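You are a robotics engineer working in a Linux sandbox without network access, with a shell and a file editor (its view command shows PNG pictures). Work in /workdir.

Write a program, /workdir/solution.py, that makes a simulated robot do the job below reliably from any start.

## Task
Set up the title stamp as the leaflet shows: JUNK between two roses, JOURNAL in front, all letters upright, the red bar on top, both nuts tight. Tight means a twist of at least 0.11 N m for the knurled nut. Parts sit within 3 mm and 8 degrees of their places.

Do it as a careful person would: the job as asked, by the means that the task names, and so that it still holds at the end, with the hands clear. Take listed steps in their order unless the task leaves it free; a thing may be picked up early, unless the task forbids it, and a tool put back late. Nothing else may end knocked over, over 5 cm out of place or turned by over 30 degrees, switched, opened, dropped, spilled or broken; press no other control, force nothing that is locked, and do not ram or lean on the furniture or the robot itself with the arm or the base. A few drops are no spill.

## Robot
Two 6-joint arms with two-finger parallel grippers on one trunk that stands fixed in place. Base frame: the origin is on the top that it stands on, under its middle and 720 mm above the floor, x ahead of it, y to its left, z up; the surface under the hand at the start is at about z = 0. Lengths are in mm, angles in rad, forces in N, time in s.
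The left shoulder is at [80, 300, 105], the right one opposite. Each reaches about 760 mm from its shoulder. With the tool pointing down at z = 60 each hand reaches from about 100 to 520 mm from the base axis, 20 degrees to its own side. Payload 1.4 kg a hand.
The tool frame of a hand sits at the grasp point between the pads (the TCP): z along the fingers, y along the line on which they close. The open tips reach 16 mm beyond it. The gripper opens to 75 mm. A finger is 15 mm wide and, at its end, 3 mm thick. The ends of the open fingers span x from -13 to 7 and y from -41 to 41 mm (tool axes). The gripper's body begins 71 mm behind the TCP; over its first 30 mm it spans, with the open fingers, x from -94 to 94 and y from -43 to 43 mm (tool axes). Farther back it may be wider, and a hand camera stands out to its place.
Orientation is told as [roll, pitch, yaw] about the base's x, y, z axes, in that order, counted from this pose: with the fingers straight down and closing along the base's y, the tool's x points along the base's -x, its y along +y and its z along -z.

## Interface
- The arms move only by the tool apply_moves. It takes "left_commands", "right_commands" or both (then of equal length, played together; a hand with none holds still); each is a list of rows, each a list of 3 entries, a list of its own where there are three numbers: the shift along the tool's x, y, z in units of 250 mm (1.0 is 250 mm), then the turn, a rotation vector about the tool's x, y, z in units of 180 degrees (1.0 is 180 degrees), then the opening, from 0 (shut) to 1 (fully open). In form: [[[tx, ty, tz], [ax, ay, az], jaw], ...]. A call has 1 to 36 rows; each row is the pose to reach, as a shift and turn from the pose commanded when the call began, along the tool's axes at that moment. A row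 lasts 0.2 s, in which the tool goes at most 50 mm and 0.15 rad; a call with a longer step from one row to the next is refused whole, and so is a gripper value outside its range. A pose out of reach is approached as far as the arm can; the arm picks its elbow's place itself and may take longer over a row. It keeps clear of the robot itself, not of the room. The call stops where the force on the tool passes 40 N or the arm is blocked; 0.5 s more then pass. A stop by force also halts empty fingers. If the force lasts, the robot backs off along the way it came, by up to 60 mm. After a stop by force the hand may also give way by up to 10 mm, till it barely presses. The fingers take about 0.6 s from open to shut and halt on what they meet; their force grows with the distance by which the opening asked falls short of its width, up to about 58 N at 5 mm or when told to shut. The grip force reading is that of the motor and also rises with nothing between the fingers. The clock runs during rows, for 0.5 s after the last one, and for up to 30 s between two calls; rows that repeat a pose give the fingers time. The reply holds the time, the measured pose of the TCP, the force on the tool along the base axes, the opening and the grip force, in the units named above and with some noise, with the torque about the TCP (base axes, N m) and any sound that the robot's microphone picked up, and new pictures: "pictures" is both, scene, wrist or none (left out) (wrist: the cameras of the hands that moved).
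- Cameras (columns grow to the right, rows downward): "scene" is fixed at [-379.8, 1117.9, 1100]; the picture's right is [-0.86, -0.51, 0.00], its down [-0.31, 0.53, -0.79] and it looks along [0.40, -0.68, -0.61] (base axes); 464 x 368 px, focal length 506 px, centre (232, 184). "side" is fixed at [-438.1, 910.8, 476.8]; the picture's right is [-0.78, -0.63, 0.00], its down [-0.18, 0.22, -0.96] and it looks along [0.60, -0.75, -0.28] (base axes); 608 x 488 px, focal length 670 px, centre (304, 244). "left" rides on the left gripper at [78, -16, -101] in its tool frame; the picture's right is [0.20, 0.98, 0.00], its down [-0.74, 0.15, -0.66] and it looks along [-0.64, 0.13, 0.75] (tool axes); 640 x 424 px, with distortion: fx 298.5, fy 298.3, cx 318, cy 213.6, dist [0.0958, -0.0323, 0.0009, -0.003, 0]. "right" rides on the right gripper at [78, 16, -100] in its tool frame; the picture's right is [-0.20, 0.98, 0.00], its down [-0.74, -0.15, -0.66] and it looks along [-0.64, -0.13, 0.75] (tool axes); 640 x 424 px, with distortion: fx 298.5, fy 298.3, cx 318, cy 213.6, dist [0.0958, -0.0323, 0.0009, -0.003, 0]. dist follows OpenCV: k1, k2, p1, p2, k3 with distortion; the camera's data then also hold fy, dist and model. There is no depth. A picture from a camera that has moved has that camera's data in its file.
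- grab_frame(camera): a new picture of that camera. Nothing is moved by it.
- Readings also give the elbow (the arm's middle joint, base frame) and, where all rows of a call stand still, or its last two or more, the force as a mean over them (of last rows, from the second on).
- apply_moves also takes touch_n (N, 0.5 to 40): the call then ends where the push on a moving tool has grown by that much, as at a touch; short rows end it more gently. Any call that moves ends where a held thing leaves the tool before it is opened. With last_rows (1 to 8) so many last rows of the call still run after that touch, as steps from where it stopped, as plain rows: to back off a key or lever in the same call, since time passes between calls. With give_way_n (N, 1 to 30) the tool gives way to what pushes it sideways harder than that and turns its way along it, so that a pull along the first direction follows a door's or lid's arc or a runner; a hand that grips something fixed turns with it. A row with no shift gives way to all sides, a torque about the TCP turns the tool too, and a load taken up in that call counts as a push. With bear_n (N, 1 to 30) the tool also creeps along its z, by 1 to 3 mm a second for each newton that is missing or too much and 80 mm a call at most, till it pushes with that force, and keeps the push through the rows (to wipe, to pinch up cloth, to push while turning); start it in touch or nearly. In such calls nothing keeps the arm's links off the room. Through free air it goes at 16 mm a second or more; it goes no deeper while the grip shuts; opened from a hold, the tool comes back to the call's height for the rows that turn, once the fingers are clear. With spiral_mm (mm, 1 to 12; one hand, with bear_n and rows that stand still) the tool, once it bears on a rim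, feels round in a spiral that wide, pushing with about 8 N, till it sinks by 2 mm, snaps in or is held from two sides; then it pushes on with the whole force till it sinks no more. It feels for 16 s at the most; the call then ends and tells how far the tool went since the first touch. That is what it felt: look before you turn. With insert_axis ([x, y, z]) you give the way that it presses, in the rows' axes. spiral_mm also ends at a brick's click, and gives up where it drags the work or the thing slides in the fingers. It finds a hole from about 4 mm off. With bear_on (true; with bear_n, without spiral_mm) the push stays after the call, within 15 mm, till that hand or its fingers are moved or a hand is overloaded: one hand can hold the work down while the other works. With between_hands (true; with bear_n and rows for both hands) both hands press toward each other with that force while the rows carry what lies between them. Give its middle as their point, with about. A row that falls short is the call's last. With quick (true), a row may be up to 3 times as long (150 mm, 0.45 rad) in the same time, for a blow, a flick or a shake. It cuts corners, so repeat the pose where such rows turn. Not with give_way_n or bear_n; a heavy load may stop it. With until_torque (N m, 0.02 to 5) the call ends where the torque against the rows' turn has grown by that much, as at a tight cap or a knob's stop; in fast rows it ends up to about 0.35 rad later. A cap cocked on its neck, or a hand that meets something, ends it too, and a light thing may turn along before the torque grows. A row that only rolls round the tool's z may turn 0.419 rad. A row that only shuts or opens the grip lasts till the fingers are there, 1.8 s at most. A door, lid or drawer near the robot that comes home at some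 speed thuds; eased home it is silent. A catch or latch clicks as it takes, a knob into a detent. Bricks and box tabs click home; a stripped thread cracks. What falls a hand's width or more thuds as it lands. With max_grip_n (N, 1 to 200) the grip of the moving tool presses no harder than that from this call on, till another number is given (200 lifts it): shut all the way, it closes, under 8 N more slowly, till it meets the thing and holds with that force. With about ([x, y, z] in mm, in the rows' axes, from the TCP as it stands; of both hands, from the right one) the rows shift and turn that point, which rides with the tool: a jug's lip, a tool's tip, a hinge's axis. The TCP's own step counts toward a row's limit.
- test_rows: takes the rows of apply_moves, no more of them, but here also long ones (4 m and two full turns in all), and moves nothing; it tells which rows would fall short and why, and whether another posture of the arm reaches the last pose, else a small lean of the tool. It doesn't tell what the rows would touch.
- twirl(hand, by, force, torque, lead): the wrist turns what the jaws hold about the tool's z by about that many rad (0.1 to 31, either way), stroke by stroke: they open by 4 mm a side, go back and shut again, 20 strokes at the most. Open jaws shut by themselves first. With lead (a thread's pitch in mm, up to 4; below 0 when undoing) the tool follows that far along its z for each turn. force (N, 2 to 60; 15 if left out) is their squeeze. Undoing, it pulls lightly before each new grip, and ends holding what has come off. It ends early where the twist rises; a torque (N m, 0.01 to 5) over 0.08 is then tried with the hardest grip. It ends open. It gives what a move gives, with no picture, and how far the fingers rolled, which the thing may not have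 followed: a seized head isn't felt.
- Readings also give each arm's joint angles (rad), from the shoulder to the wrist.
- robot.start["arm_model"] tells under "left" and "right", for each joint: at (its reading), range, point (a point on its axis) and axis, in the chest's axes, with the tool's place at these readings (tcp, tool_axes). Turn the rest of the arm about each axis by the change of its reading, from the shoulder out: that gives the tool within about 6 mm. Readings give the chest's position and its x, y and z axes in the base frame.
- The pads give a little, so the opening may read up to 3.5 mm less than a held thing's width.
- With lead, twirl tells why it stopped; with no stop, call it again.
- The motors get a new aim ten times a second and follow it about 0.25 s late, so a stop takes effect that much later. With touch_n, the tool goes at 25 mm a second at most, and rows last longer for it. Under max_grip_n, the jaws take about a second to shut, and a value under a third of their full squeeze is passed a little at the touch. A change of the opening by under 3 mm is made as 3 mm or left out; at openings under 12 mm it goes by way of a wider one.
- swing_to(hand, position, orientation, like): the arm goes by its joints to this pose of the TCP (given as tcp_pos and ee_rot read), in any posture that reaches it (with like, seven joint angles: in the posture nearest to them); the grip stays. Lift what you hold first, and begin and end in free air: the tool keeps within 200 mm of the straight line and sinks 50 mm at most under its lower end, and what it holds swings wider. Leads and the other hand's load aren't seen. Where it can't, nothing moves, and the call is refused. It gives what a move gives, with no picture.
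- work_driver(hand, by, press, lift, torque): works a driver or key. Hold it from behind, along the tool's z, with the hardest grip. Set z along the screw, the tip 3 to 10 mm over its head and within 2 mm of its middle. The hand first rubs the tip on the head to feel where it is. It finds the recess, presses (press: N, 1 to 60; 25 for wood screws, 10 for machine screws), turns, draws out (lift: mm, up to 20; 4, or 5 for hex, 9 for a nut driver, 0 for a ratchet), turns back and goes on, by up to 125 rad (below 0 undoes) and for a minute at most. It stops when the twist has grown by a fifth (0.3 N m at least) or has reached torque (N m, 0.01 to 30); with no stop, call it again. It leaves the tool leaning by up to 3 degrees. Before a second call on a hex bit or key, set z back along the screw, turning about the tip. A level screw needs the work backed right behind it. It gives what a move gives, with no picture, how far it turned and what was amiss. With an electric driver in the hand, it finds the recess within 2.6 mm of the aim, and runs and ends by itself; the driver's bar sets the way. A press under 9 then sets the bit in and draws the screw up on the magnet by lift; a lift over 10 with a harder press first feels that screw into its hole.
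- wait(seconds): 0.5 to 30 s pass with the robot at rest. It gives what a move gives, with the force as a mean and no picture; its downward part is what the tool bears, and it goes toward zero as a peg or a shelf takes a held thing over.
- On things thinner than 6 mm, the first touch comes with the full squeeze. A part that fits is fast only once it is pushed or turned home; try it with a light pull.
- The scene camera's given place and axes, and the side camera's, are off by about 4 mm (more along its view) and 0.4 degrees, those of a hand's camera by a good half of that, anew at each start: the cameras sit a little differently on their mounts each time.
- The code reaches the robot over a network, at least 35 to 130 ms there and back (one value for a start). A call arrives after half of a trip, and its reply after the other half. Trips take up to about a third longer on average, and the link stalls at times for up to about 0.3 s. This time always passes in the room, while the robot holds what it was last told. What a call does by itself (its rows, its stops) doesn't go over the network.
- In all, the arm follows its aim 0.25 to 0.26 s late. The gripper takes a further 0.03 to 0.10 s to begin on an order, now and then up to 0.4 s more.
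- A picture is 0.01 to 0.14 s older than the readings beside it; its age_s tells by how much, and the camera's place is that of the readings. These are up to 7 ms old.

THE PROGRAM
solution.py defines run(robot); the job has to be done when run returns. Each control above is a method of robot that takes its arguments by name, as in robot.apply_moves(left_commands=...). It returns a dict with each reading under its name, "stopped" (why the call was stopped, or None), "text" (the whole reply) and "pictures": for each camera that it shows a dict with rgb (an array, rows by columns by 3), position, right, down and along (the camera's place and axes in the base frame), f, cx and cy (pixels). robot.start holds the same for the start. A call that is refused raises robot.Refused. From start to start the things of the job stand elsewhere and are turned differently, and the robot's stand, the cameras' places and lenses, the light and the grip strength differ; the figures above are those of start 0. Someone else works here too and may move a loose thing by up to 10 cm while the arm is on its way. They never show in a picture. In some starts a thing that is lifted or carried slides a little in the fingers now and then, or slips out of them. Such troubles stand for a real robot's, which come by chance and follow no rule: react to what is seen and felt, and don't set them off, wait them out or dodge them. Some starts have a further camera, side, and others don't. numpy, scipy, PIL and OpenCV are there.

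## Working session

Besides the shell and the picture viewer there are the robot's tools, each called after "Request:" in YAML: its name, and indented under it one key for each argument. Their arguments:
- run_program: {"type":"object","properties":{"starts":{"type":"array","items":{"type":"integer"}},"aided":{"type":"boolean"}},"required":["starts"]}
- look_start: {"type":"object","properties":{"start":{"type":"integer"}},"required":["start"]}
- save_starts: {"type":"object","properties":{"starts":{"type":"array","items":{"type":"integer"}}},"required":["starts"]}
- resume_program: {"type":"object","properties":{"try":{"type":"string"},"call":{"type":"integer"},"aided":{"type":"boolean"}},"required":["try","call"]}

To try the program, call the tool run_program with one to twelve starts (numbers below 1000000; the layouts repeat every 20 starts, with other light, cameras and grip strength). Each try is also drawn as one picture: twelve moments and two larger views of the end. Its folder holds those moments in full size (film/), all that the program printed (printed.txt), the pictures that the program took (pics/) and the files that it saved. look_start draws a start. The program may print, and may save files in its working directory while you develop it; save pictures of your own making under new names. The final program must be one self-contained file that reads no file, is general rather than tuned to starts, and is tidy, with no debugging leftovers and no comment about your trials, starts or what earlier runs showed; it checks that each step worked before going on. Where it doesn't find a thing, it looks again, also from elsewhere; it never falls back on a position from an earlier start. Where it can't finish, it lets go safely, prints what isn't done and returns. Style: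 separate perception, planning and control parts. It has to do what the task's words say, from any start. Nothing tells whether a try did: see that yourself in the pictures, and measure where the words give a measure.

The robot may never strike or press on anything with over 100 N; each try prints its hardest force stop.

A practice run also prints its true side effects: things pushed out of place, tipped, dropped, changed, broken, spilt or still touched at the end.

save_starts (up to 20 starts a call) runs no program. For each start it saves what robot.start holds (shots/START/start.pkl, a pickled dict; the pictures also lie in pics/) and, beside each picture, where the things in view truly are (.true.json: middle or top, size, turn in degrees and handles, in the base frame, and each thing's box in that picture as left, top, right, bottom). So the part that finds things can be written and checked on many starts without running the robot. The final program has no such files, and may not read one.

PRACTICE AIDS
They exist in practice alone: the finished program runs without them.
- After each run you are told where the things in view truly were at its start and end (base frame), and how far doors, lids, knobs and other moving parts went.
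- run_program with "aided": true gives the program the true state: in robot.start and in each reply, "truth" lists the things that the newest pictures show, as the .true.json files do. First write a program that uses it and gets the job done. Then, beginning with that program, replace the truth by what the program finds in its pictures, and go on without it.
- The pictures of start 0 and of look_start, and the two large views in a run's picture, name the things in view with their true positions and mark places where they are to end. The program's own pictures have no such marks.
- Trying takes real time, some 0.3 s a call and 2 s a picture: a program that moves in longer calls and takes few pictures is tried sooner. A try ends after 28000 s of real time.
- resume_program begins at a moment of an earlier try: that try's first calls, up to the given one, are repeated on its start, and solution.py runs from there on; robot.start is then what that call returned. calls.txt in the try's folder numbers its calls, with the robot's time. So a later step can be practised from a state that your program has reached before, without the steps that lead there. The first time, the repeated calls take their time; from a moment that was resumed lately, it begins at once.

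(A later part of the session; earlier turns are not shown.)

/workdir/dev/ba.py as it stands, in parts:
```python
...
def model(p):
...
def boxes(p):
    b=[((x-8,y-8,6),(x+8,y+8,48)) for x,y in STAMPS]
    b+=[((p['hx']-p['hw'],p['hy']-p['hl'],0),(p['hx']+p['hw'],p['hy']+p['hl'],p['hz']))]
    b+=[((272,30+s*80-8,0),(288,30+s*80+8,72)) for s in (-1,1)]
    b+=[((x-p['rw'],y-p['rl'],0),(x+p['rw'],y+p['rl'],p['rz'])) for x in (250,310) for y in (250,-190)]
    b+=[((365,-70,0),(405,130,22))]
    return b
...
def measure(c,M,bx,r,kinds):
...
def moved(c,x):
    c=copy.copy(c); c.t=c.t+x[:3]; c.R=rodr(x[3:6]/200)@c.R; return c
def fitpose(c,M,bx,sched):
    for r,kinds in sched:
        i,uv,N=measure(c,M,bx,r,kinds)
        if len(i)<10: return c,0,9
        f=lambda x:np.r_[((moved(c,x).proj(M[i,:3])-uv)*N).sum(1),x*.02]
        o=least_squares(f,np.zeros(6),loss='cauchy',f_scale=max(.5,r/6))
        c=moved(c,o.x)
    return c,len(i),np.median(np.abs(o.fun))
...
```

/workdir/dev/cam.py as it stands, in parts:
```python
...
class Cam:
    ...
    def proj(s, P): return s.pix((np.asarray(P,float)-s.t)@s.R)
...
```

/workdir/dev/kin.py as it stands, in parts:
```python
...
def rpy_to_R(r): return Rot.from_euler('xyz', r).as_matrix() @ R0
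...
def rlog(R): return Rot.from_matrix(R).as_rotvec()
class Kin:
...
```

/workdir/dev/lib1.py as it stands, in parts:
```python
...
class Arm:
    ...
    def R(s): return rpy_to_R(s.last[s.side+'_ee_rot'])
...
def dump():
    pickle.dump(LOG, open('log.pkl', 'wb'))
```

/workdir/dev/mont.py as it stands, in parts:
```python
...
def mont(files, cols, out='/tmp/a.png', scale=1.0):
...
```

View /tmp/a.png

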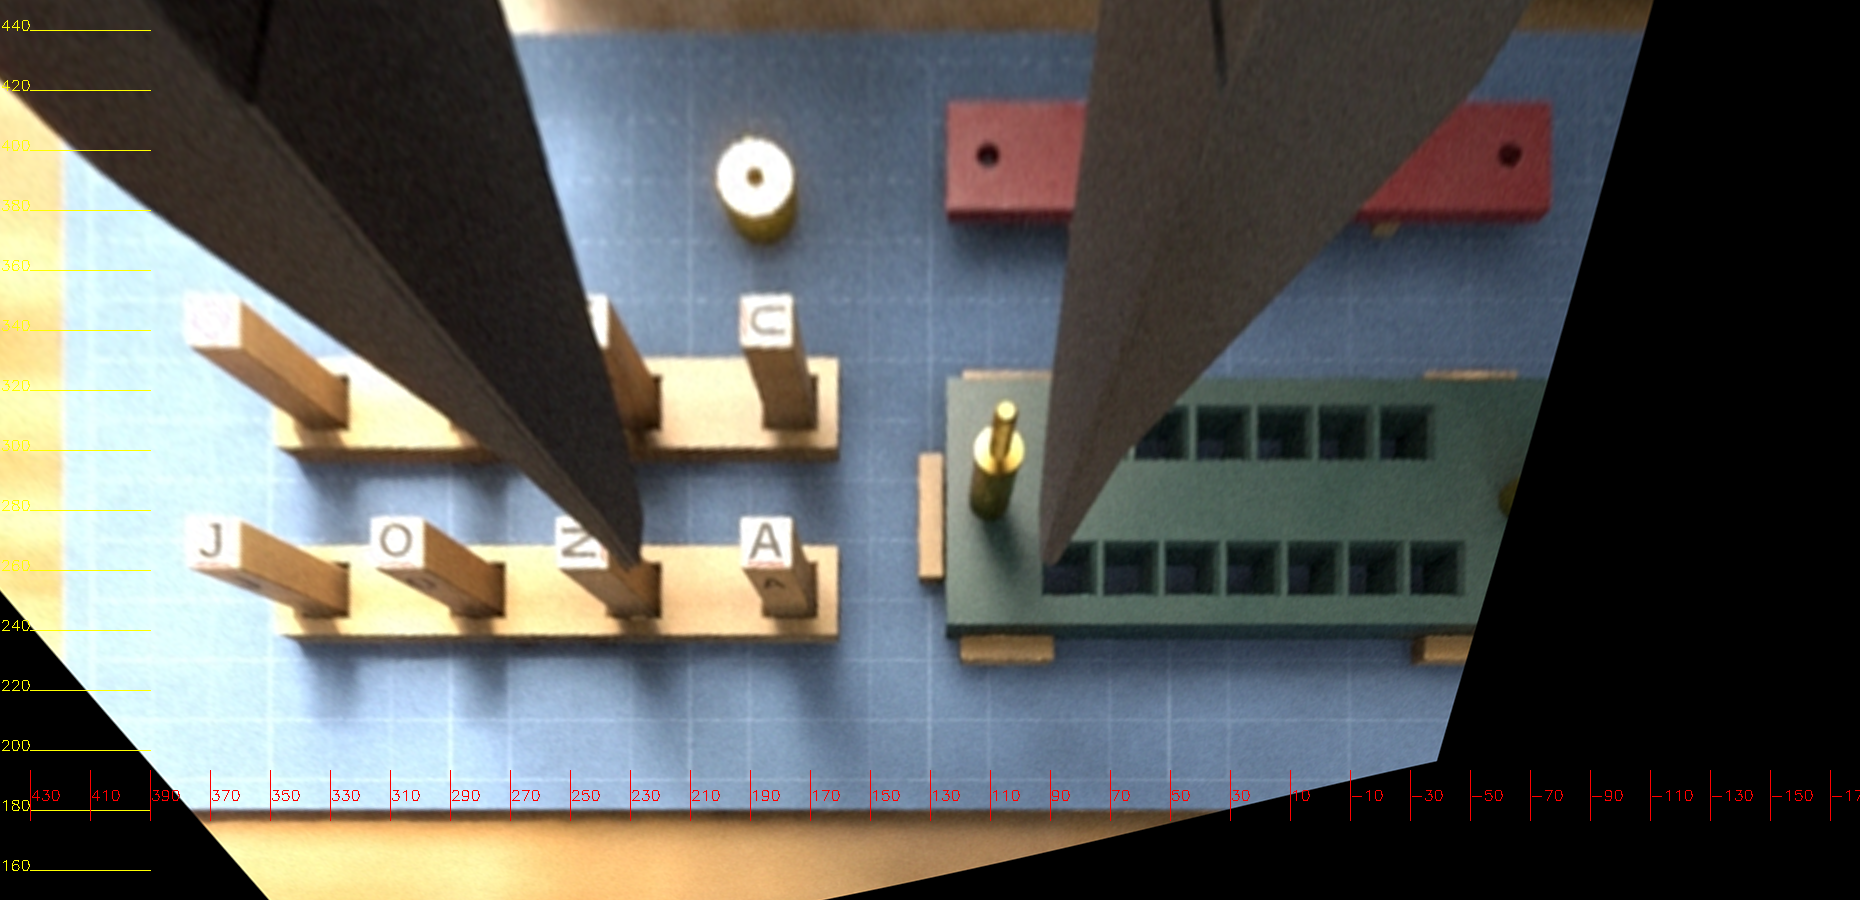

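```bash
cd /workdir; cat > /tmp/t.py <<'EOF'
import sys; sys.path.insert(0,'dev')
from ba import *
L=pickle.load(open('runs/004_start1/log.pkl','rb'))
cs,p=pickle.load(open('/tmp/cs2.pkl','rb'))
exec(open('/tmp/bundle.py').read())
p['gx']=10; p['gy']=0
keys=['hx','hy','hz','hw','hl','pitch','row','pk','pky','rw','rl','rz','sw','gx','gy','gpx','gpy']
for r in (3,2,2): cs,p=bundle(cs,p,keys,r,(0,1,2,3,4))
M=model(p); bx=boxes(p)
K=Kin(L[0]['r'],'left')
for n,e in enumerate(L):
    if e['tag'].startswith('fr') and e['r']['pictures']:
        c0=Cam(e['r']['pictures']['left']); r0=Cam(L[12]['r']['pictures']['left'])
        c=moved(c0,np.r_[cs[12].t-r0.t,200*rlog(cs[12].R@r0.R.T)])
        c,k,er=fitpose(c,M,bx,[(4,(0,1,2,3)),(2,(0,1,2,3,4)),(2,(0,1,2,3,4))])
        foot=np.array(e['r']['left_tcp_pos'])+[0,0,-40]
        tf=c.t+c.R@c0.R.T@(foot-c0.t)
        print(e['tag'],e['cp'],k,round(er,2),np.round(c.t-c0.t,2),np.round(np.degrees(rlog(c.R@c0.R.T)),2),np.round(tf-foot,2),e['r']['pictures']['left']['age_s'])
pickle.dump((cs,p),open('/tmp/cs3.pkl','wb'))
EOF
cat > /tmp/bundle.py <<'EOF'
def bundle(cs,p,keys,r,kinds):
    M=model(p); bx=boxes(p)
    D=np.stack([(model({**p,k:p[k]+1})-M)[:,:3] for k in keys],-1)
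    ms={n:measure(c,M,bx,r,kinds) for n,c in cs.items()}
    def f(x):
        P=M[:,:3]+D@x[:len(keys)]
        return np.concatenate([((moved(c,x[len(keys)+6*j:len(keys)+6*j+6]).proj(P[ms[n][0]])-ms[n][1])*ms[n][2]).sum(1) for j,(n,c) in enumerate(cs.items())]+[x*.01])
    o=least_squares(f,np.zeros(len(keys)+6*len(cs)),loss='cauchy',f_scale=max(.3,r/8),max_nfev=15)
    p={**p,**{k:p[k]+o.x[j] for j,k in enumerate(keys)}}
    cs={n:moved(c,o.x[len(keys)+6*j:len(keys)+6*j+6]) for j,(n,c) in enumerate(cs.items())}
    print(np.median(np.abs(o.fun)),{k:round(float(v),2) for k,v in p.items()})
    return cs,p
EOF
time python3 /tmp/t.py
```

```text
0.1619446406083096 {'hx': 275.0, 'hy': 30.03, 'hz': 21.94, 'hw': 38.12, 'hl': 94.99, 'pitch': 19.02, 'row': 21.0, 'pk': 8.41, 'pky': 8.4, 'gx': 10.15, 'gy': 0.11, 'gpx': 20.0, 'gpy': 20.01, 'rw': 14.23, 'rl': 90.16, 'rz': 14.9, 'sw': 7.02}
0.15794825808336105 {'hx': 274.99, 'hy': 30.03, 'hz': 21.95, 'hw': 38.13, 'hl': 94.99, 'pitch': 19.02, 'row': 21.0, 'pk': 8.41, 'pky': 8.41, 'gx': 10.15, 'gy': 0.11, 'gpx': 20.0, 'gpy': 20.01, 'rw': 14.24, 'rl': 90.16, 'rz': 14.91, 'sw': 7.02}
0.15770843442858273 {'hx': 274.99, 'hy': 30.03, 'hz': 21.96, 'hw': 38.13, 'hl': 94.99, 'pitch': 19.02, 'row': 21.0, 'pk': 8.41, 'pky': 8.41, 'gx': 10.16, 'gy': 0.11, 'gpx': 20.0, 'gpy': 20.01, 'rw': 14.24, 'rl': 90.17, 'rz': 14.92, 'sw': 7.02}
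fr0 [301.  30. 105.] 348 0.21 [-9.74 -4.94 -5.13] [-0.97 -1.88  0.55] [-4.4  -7.12 -3.18] 0.037
fr0 [304.  30. 105.] 347 0.19 [-10.18  -5.05  -4.86] [-0.93 -1.92  0.55] [-4.73 -7.13 -2.94] 0.021
fr0 [301.  30. 105.] 346 0.2 [-8.92 -4.18 -5.41] [-0.9  -1.86  0.74] [-3.35 -6.14 -3.59] 0.035
fr0 [298.  30. 105.] 348 0.19 [-8.4  -4.22 -5.62] [-0.88 -1.83  0.8 ] [-2.83 -6.13 -3.83] 0.016
fr0 [295.  30. 105.] 356 0.2 [-8.56 -4.07 -5.62] [-0.85 -1.82  0.78] [-3.01 -5.92 -3.9 ] 0.037
fr0 [292.  30. 105.] 357 0.19 [-8.79 -4.05 -5.51] [-0.9  -1.88  0.78] [-3.13 -6.   -3.7 ] 0.014
fr0 [295.  30. 105.] 360 0.21 [-9.93 -5.17 -5.14] [-0.99 -1.88  0.53] [-4.6  -7.41 -3.17] 0.026
fr0 [298.  30. 105.] 354 0.2 [-9.66 -5.01 -5.21] [-0.97 -1.87  0.54] [-4.35 -7.2  -3.26] 0.016
fr1 [298.  33. 105.] 353 0.21 [-9.6  -5.   -5.26] [-0.86 -1.8   0.53] [-4.46 -6.94 -3.5 ] 0.03
fr1 [298.  36. 105.] 360 0.2 [-9.71 -5.29 -5.37] [-0.85 -1.82  0.53] [-4.52 -7.22 -3.62] 0.023
fr1 [298.  33. 105.] 345 0.21 [-9.07 -4.18 -5.05] [-0.96 -1.84  0.74] [-3.56 -6.28 -3.14] 0.047
fr1 [298.  30. 105.] 353 0.18 [-8.59 -3.99 -5.07] [-0.94 -1.82  0.82] [-3.   -6.02 -3.18] 0.041
fr1 [298.  27. 105.] 348 0.2 [-8.77 -3.91 -4.92] [-0.96 -1.88  0.8 ] [-3.09 -6.   -2.99] 0.022
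fr1 [298.  24. 105.] 356 0.21 [-8.36 -3.81 -5.11] [-0.96 -1.84  0.78] [-2.81 -5.91 -3.19] 0.023
fr1 [298.  27. 105.] 352 0.22 [-8.86 -4.49 -5.45] [-0.87 -1.83  0.71] [-3.41 -6.41 -3.67] 0.045
fr1 [298.  30. 105.] 358 0.2 [-10.01  -5.18  -5.6 ] [-0.87 -1.84  0.52] [-4.79 -7.14 -3.84] 0.014
fr2 [298.  30. 108.] 350 0.21 [-9.61 -5.33 -5.3 ] [-0.91 -1.83  0.53] [-4.42 -7.38 -3.45] 0.015
fr2 [298.  30. 111.] 346 0.21 [-9.48 -4.91 -5.53] [-0.89 -1.84  0.62] [-4.14 -6.89 -3.71] 0.029
fr2 [298.  30. 108.] 354 0.2 [-9.85 -5.29 -5.45] [-0.91 -1.85  0.54] [-4.59 -7.35 -3.6 ] 0.03
fr2 [298.  30. 105.] 353 0.2 [-9.75 -4.75 -5.29] [-0.87 -1.89  0.57] [-4.34 -6.69 -3.5 ] 0.037
fr2 [298.  30. 102.] 346 0.19 [-9.46 -4.43 -5.38] [-0.9  -1.84  0.58] [-4.17 -6.46 -3.57] 0.028
fr2 [298.  30.  99.] 346 0.19 [-9.79 -4.84 -5.22] [-0.92 -1.84  0.55] [-4.53 -6.91 -3.37] 0.018
fr2 [298.  30. 102.] 351 0.2 [-9.24 -4.96 -5.64] [-0.92 -1.81  0.61] [-3.99 -7.   -3.81] 0.047
fr2 [298.  30. 105.] 357 0.18 [-9.45 -4.54 -5.79] [-0.96 -1.9   0.65] [-3.9  -6.68 -3.86] 0.046
real	0m6.567s
user	0m11.069s
sys	0m0.108s
```

```bash
cd /workdir; cat >> dev/ba.py <<'EOF'
def circ(x,y,z,r,n=40):
    a=np.linspace(0,2*np.pi,n); return np.c_[x+r*np.cos(a),y+r*np.sin(a),np.full(n,z)]
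def zoom(c,P,curves,half=40,sc=6,rot=True,gain=1.0):
    u=np.round(c.proj(P)).astype(int)
    big=cv2.copyMakeBorder(c.rgb[...,::-1],200,200,200,200,0)
    im=cv2.resize(big[u[1]+200-half:u[1]+200+half,u[0]+200-half:u[0]+200+half],None,fx=sc,fy=sc,interpolation=cv2.INTER_CUBIC)
    im=(255*(im/255.)**(1/gain)).astype(np.uint8)
    for cv in curves:
        q=((c.proj(cv)-u+half+.5)*sc-.5)
        for w in q: cv2.circle(im,tuple(np.round(w*16).astype(int)),14,(0,255,0),-1,cv2.LINE_AA,4)
    return cv2.rotate(im,cv2.ROTATE_180) if rot else im
def seg(a,b,n=20): return np.linspace(np.array(a,float),np.array(b,float),n)
EOF
cat > /tmp/t.py <<'EOF'
import sys; sys.path.insert(0,'dev')
from ba import *
cs,p=pickle.load(open('/tmp/cs3.pkl','rb'))
ims=[]
st=lambda y:[circ(275,y,22,7),circ(275,y,47,7),circ(275,y,47,3,16),circ(275,y,68,3,16)]
for n,y in ((7,-52),(8,-52),(6,112),(13,112)): ims.append(zoom(cs[n],[275,y,47],st(y),gain=1.5))
bar=[seg((368,-65,20),(368,125,20),100),seg((402,-65,20),(402,125,20),100),seg((368,-65,14),(368,125,14),100),seg((368,125,20),(402,125,20)),seg((368,-65,20),(402,-65,20)),circ(385,112,20,3.5,16),circ(385,-52,20,3.5,16),circ(385,30,48,9),circ(385,30,36,11),circ(385,30,20,7)]
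for n,y in ((79,30),(12,30),(13,110),(79,-50)): ims.append(zoom(cs[n],[385,y,30 if y==30 else 20],bar,gain=1.5))
nut=lambda y:[circ(380,y,17,12),circ(380,y,6,12),circ(380,y,17,3,16)]
for n,y in ((79,-126),(79,186),(1,186),(84,186)): ims.append(zoom(cs[n],[380,y,12],nut(y),gain=1.5))
mont(ims,4)
EOF
time python3 /tmp/t.py
```

```text
real	0m0.467s
user	0m0.575s
sys	0m0.091s
```

View /tmp/a.png

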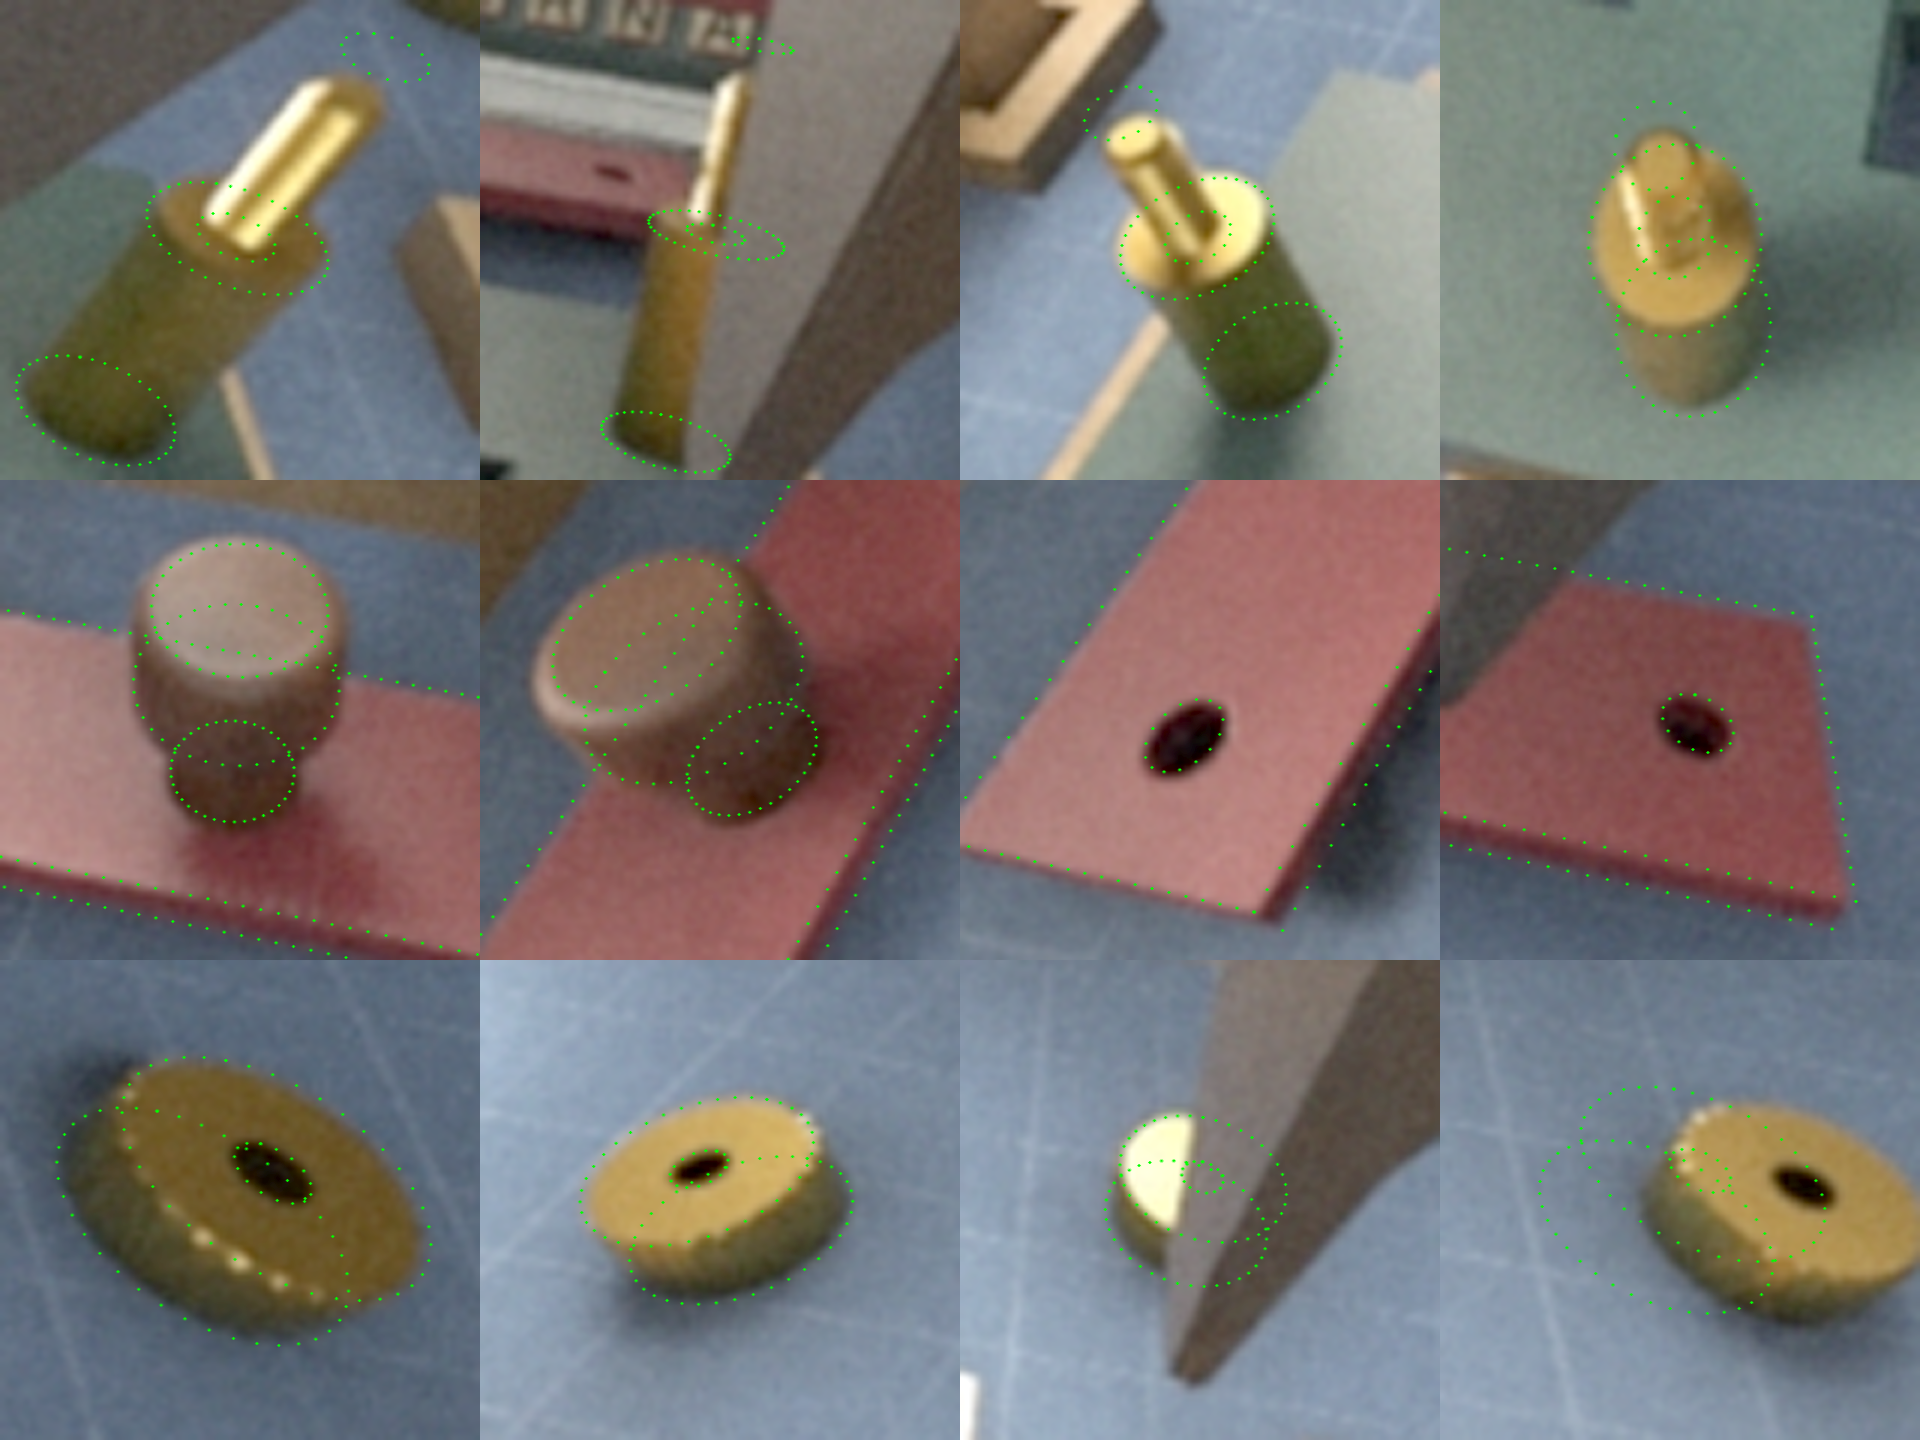

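```bash
cd /workdir; cat > /tmp/t.py <<'EOF'
import sys; sys.path.insert(0,'dev')
from ba import *
L=pickle.load(open('runs/004_start1/log.pkl','rb'))
ims=[]
def grid(rgb,x0,x1,y0,y1,sc):
    im=cv2.resize(rgb[y0:y1,x0:x1,::-1],None,fx=sc,fy=sc,interpolation=cv2.INTER_CUBIC)
    im=(255*(im/255.)**(1/1.6)).astype(np.uint8)
    for x in range((x0+19)//20*20,x1,20):
        cv2.putText(im,str(x),(int((x-x0+.5)*sc)-12,12),0,.4,(0,0,255))
        for y in range((y0+19)//20*20,y1,20):
            cv2.circle(im,(int((x-x0+.5)*sc),int((y-y0+.5)*sc)),1,(0,0,255),-1)
    for y in range((y0+19)//20*20,y1,20): cv2.putText(im,str(y),(0,int((y-y0+.5)*sc)+4),0,.4,(0,0,255))
    return im
a=grid(L[13]['r']['pictures']['left']['rgb'],20,600,140,424,3.2)
b=np.hstack([grid(L[n]['r']['pictures']['left']['rgb'],160,450,140,424,3.2) for n in (14,16)])
mont([a,b],1)
for n in (13,14,15,16):
    r=L[n]['r']; c=Cam(r['pictures']['left']); R=rpy_to_R(r['left_ee_rot'])
    print(r['left_width'], R.T@(c.t-r['left_tcp_pos']), np.round((R.T@c.R).T,4).tolist())
EOF
time python3 /tmp/t.py
```

```text
74.9 [  77.67789557  -15.83043999 -100.91338717] [[0.203, 0.9792, -0.0004], [-0.7379, 0.1527, -0.6574], [-0.6436, 0.1337, 0.7536]]
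0.0 [  77.91433613  -15.80569812 -101.04427808] [[0.2036, 0.9791, -0.0002], [-0.7384, 0.1534, -0.6567], [-0.6429, 0.1338, 0.7541]]
13.9 [  77.82627981  -15.75986093 -101.15585477] [[0.2025, 0.9793, -0.0006], [-0.7385, 0.1523, -0.6569], [-0.6432, 0.1334, 0.754]]
30.0 [  77.52807728  -15.66165162 -100.88438879] [[0.2026, 0.9793, -0.0002], [-0.7386, 0.1527, -0.6566], [-0.643, 0.1332, 0.7542]]
real	0m0.502s
user	0m0.609s
sys	0m0.096s
```

View /tmp/a.png

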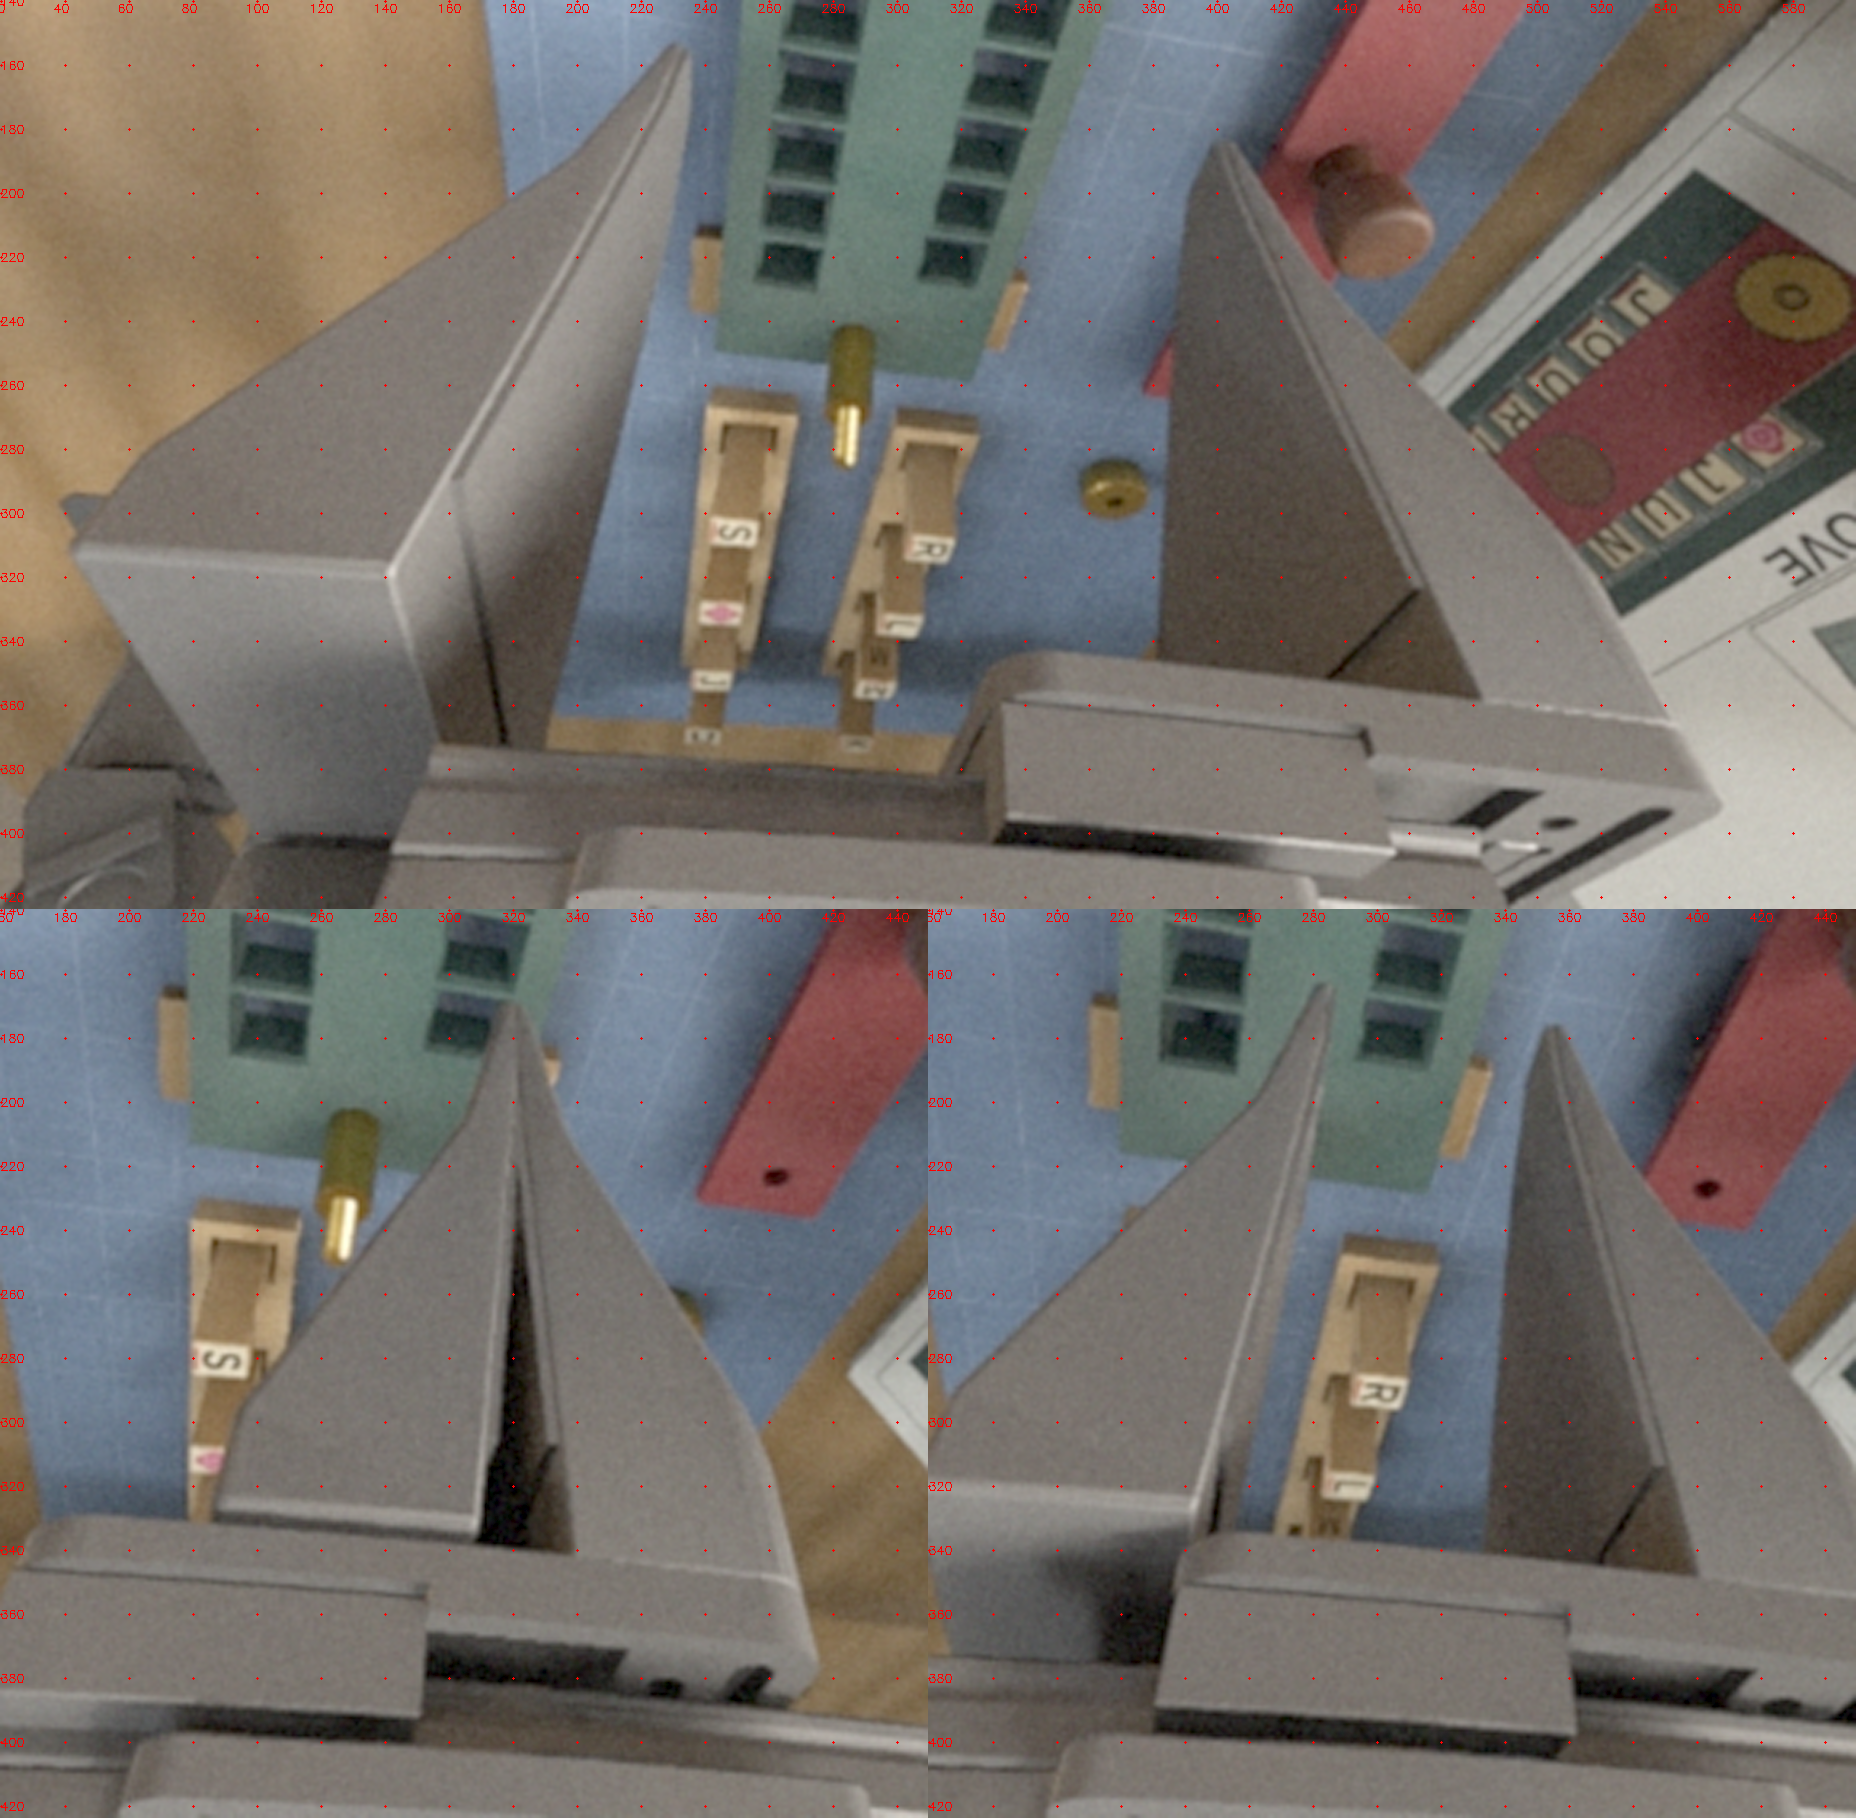

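```bash
cd /workdir; cat > /tmp/t.py <<'EOF'
import sys; sys.path.insert(0,'dev')
from ba import *
L=pickle.load(open('runs/004_start1/log.pkl','rb'))
def toolcam(r,side):
    c=Cam(r['pictures'][side]); sg=1 if side=='left' else -1
    c.t=np.array([77.75,-15.8*sg,-101.0 if side=='left' else -100.4]); 
    c.R=Rot.from_matrix(np.array([[0.2028*sg,0.9792,0],[-0.7384,0.1529*sg,-0.6568],[-0.6432,0.1334*sg,0.754]]).T).as_matrix(); return c
c=toolcam(L[13]['r'],'left')
def tri(sg,obs):
    f=lambda x:np.concatenate([c.proj(x+[0,sg*w/2,0])-u for w,u in obs])
    o=least_squares(f,[0,0,0.]); return np.round(o.x,1),np.round(o.fun,1)
for name,sg,obs in [('A tip',-1,[(74.9,(232,153.5)),(30,(283.5,163)),(0,(317,168.5))]),
 ('A knee',-1,[(74.9,(200,188)),(30,(261,201)),(0,(304,207))]),
 ('A base1',-1,[(74.9,(66,280)),(0,(237,294))]),
 ('A base2',-1,[(74.9,(42,310)),(0,(227,331))]),
 ('A inner',-1,[(74.9,(141,318)),(30,(243,326)),(0,(308,333))]),
 ('A pad',-1,[(74.9,(162,289)),(30,(250,301))]),
 ('B tip',1,[(74.9,(402,184)),(30,(356,176)),(0,(321,169))]),
 ('B far',1,[(74.9,(391,202)),(30,(346,195))]),
 ('B pad',1,[(74.9,(463,324)),(30,(389,315)),(0,(332,307))]),
 ('B base',1,[(74.9,(524,331)),(0,(401,318))]),
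 ('B base2',1,[(74.9,(557,391)),(0,(415,375))]),
 ('B slide',1,[(74.9,(333,358)),(30,(238,349))]),
 ]: print(name,*tri(sg,obs))
for s in range(20):
    st=pickle.load(open(f'shots/{s}/start.pkl','rb'))
    for side in ('left','right'):
        c=Cam(st['pictures'][side]); R=rpy_to_R(st[side+'_ee_rot'])
        if s<5: print(s,side,np.round(R.T@(c.t-st[side+'_tcp_pos']),2), np.round((R.T@c.R).T,3).tolist(), c.fx,c.cx,c.cy,c.d)
ims=[]
for s in range(12):
    st=pickle.load(open(f'shots/{s}/start.pkl','rb'))
    for side in ('left','right'):
        ims.append(cv2.resize(st['pictures'][side]['rgb'][:,:,::-1],None,fx=.5,fy=.5,interpolation=cv2.INTER_AREA))
mont(ims,6)
EOF
time python3 /tmp/t.py
```

```text
A tip [ 5.3 -1.3 14.8] [-0.1 -0.1  0.3 -0.1 -0.2  0.3]
A knee [  5.8  -6.7 -13.8] [-1.   1.8  2.  -1.1 -1.  -0.8]
A base1 [  9.1 -22.5 -56.7] [ 0.1 -0.9 -0.1  1. ]
A base2 [  7.5 -23.  -64.4] [-0.3  3.5  0.3 -3.9]
A inner [  8.4  -4.1 -64.3] [-0.6  0.3  1.5  0.4 -0.9 -0.7]
A pad [  3.2  -4.3 -53.8] [-0.2  1.7  0.2 -1.8]
B tip [ 8.1  0.3 10.3] [ 0.6 -0.2 -1.3 -0.5  0.7  0.7]
B far [-4.3 -0.2 11.9] [-0.   0.2  0.  -0.2]
B pad [  8.2   2.8 -56.8] [ 0.9  0.3 -2.2 -0.9  1.3  0.6]
B base [  5.8  23.2 -55.3] [-0.2  1.8  0.2 -1.7]
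B base2 [  6.2  23.  -70.6] [-0.   0.3  0.  -0.3]
B slide [  5.8 -34.6 -68.5] [ 0.  -0.5 -0.   0.4]
0 left [  78.88  -16.31 -100.72] [[0.201, 0.98, 0.0], [-0.738, 0.152, -0.657], [-0.644, 0.132, 0.754]] 298.5 318.0 213.6 [ 0.0958 -0.0323  0.0009 -0.003   0.    ]
0 right [ 78.59  17.51 -99.84] [[-0.205, 0.979, 0.001], [-0.737, -0.154, -0.658], [-0.644, -0.136, 0.753]] 298.5 318.0 213.6 [ 0.0958 -0.0323  0.0009 -0.003   0.    ]
1 left [  77.57  -16.4  -100.86] [[0.203, 0.979, 0.001], [-0.738, 0.154, -0.657], [-0.643, 0.133, 0.754]] 298.5 318.0 213.6 [ 0.0958 -0.0323  0.0009 -0.003   0.    ]
1 right [ 78.86  15.38 -99.74] [[-0.202, 0.979, 0.001], [-0.739, -0.152, -0.657], [-0.643, -0.133, 0.754]] 298.5 318.0 213.6 [ 0.0958 -0.0323  0.0009 -0.003   0.    ]
2 left [  77.87  -15.81 -100.94] [[0.204, 0.979, -0.0], [-0.738, 0.154, -0.657], [-0.643, 0.134, 0.754]] 298.5 318.0 213.6 [ 0.0958 -0.0323  0.0009 -0.003   0.    ]
2 right [  77.46   16.09 -100.05] [[-0.202, 0.979, -0.0], [-0.738, -0.152, -0.658], [-0.644, -0.133, 0.753]] 298.5 318.0 213.6 [ 0.0958 -0.0323  0.0009 -0.003   0.    ]
3 left [  77.35  -15.47 -101.05] [[0.205, 0.979, -0.001], [-0.739, 0.154, -0.656], [-0.642, 0.135, 0.755]] 298.5 318.0 213.6 [ 0.0958 -0.0323  0.0009 -0.003   0.    ]
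3 right [ 77.01  15.36 -99.88] [[-0.202, 0.979, -0.0], [-0.739, -0.153, -0.656], [-0.643, -0.132, 0.755]] 298.5 318.0 213.6 [ 0.0958 -0.0323  0.0009 -0.003   0.    ]
4 left [  77.78  -16.71 -100.86] [[0.202, 0.979, 0.003], [-0.739, 0.154, -0.656], [-0.643, 0.13, 0.755]] 298.5 318.0 213.6 [ 0.0958 -0.0323  0.0009 -0.003   0.    ]
4 right [ 78.85  15.76 -99.92] [[-0.204, 0.979, 0.003], [-0.739, -0.152, -0.657], [-0.642, -0.136, 0.754]] 298.5 318.0 213.6 [ 0.0958 -0.0323  0.0009 -0.003   0.    ]
real	0m0.562s
user	0m0.604s
sys	0m0.123s
```

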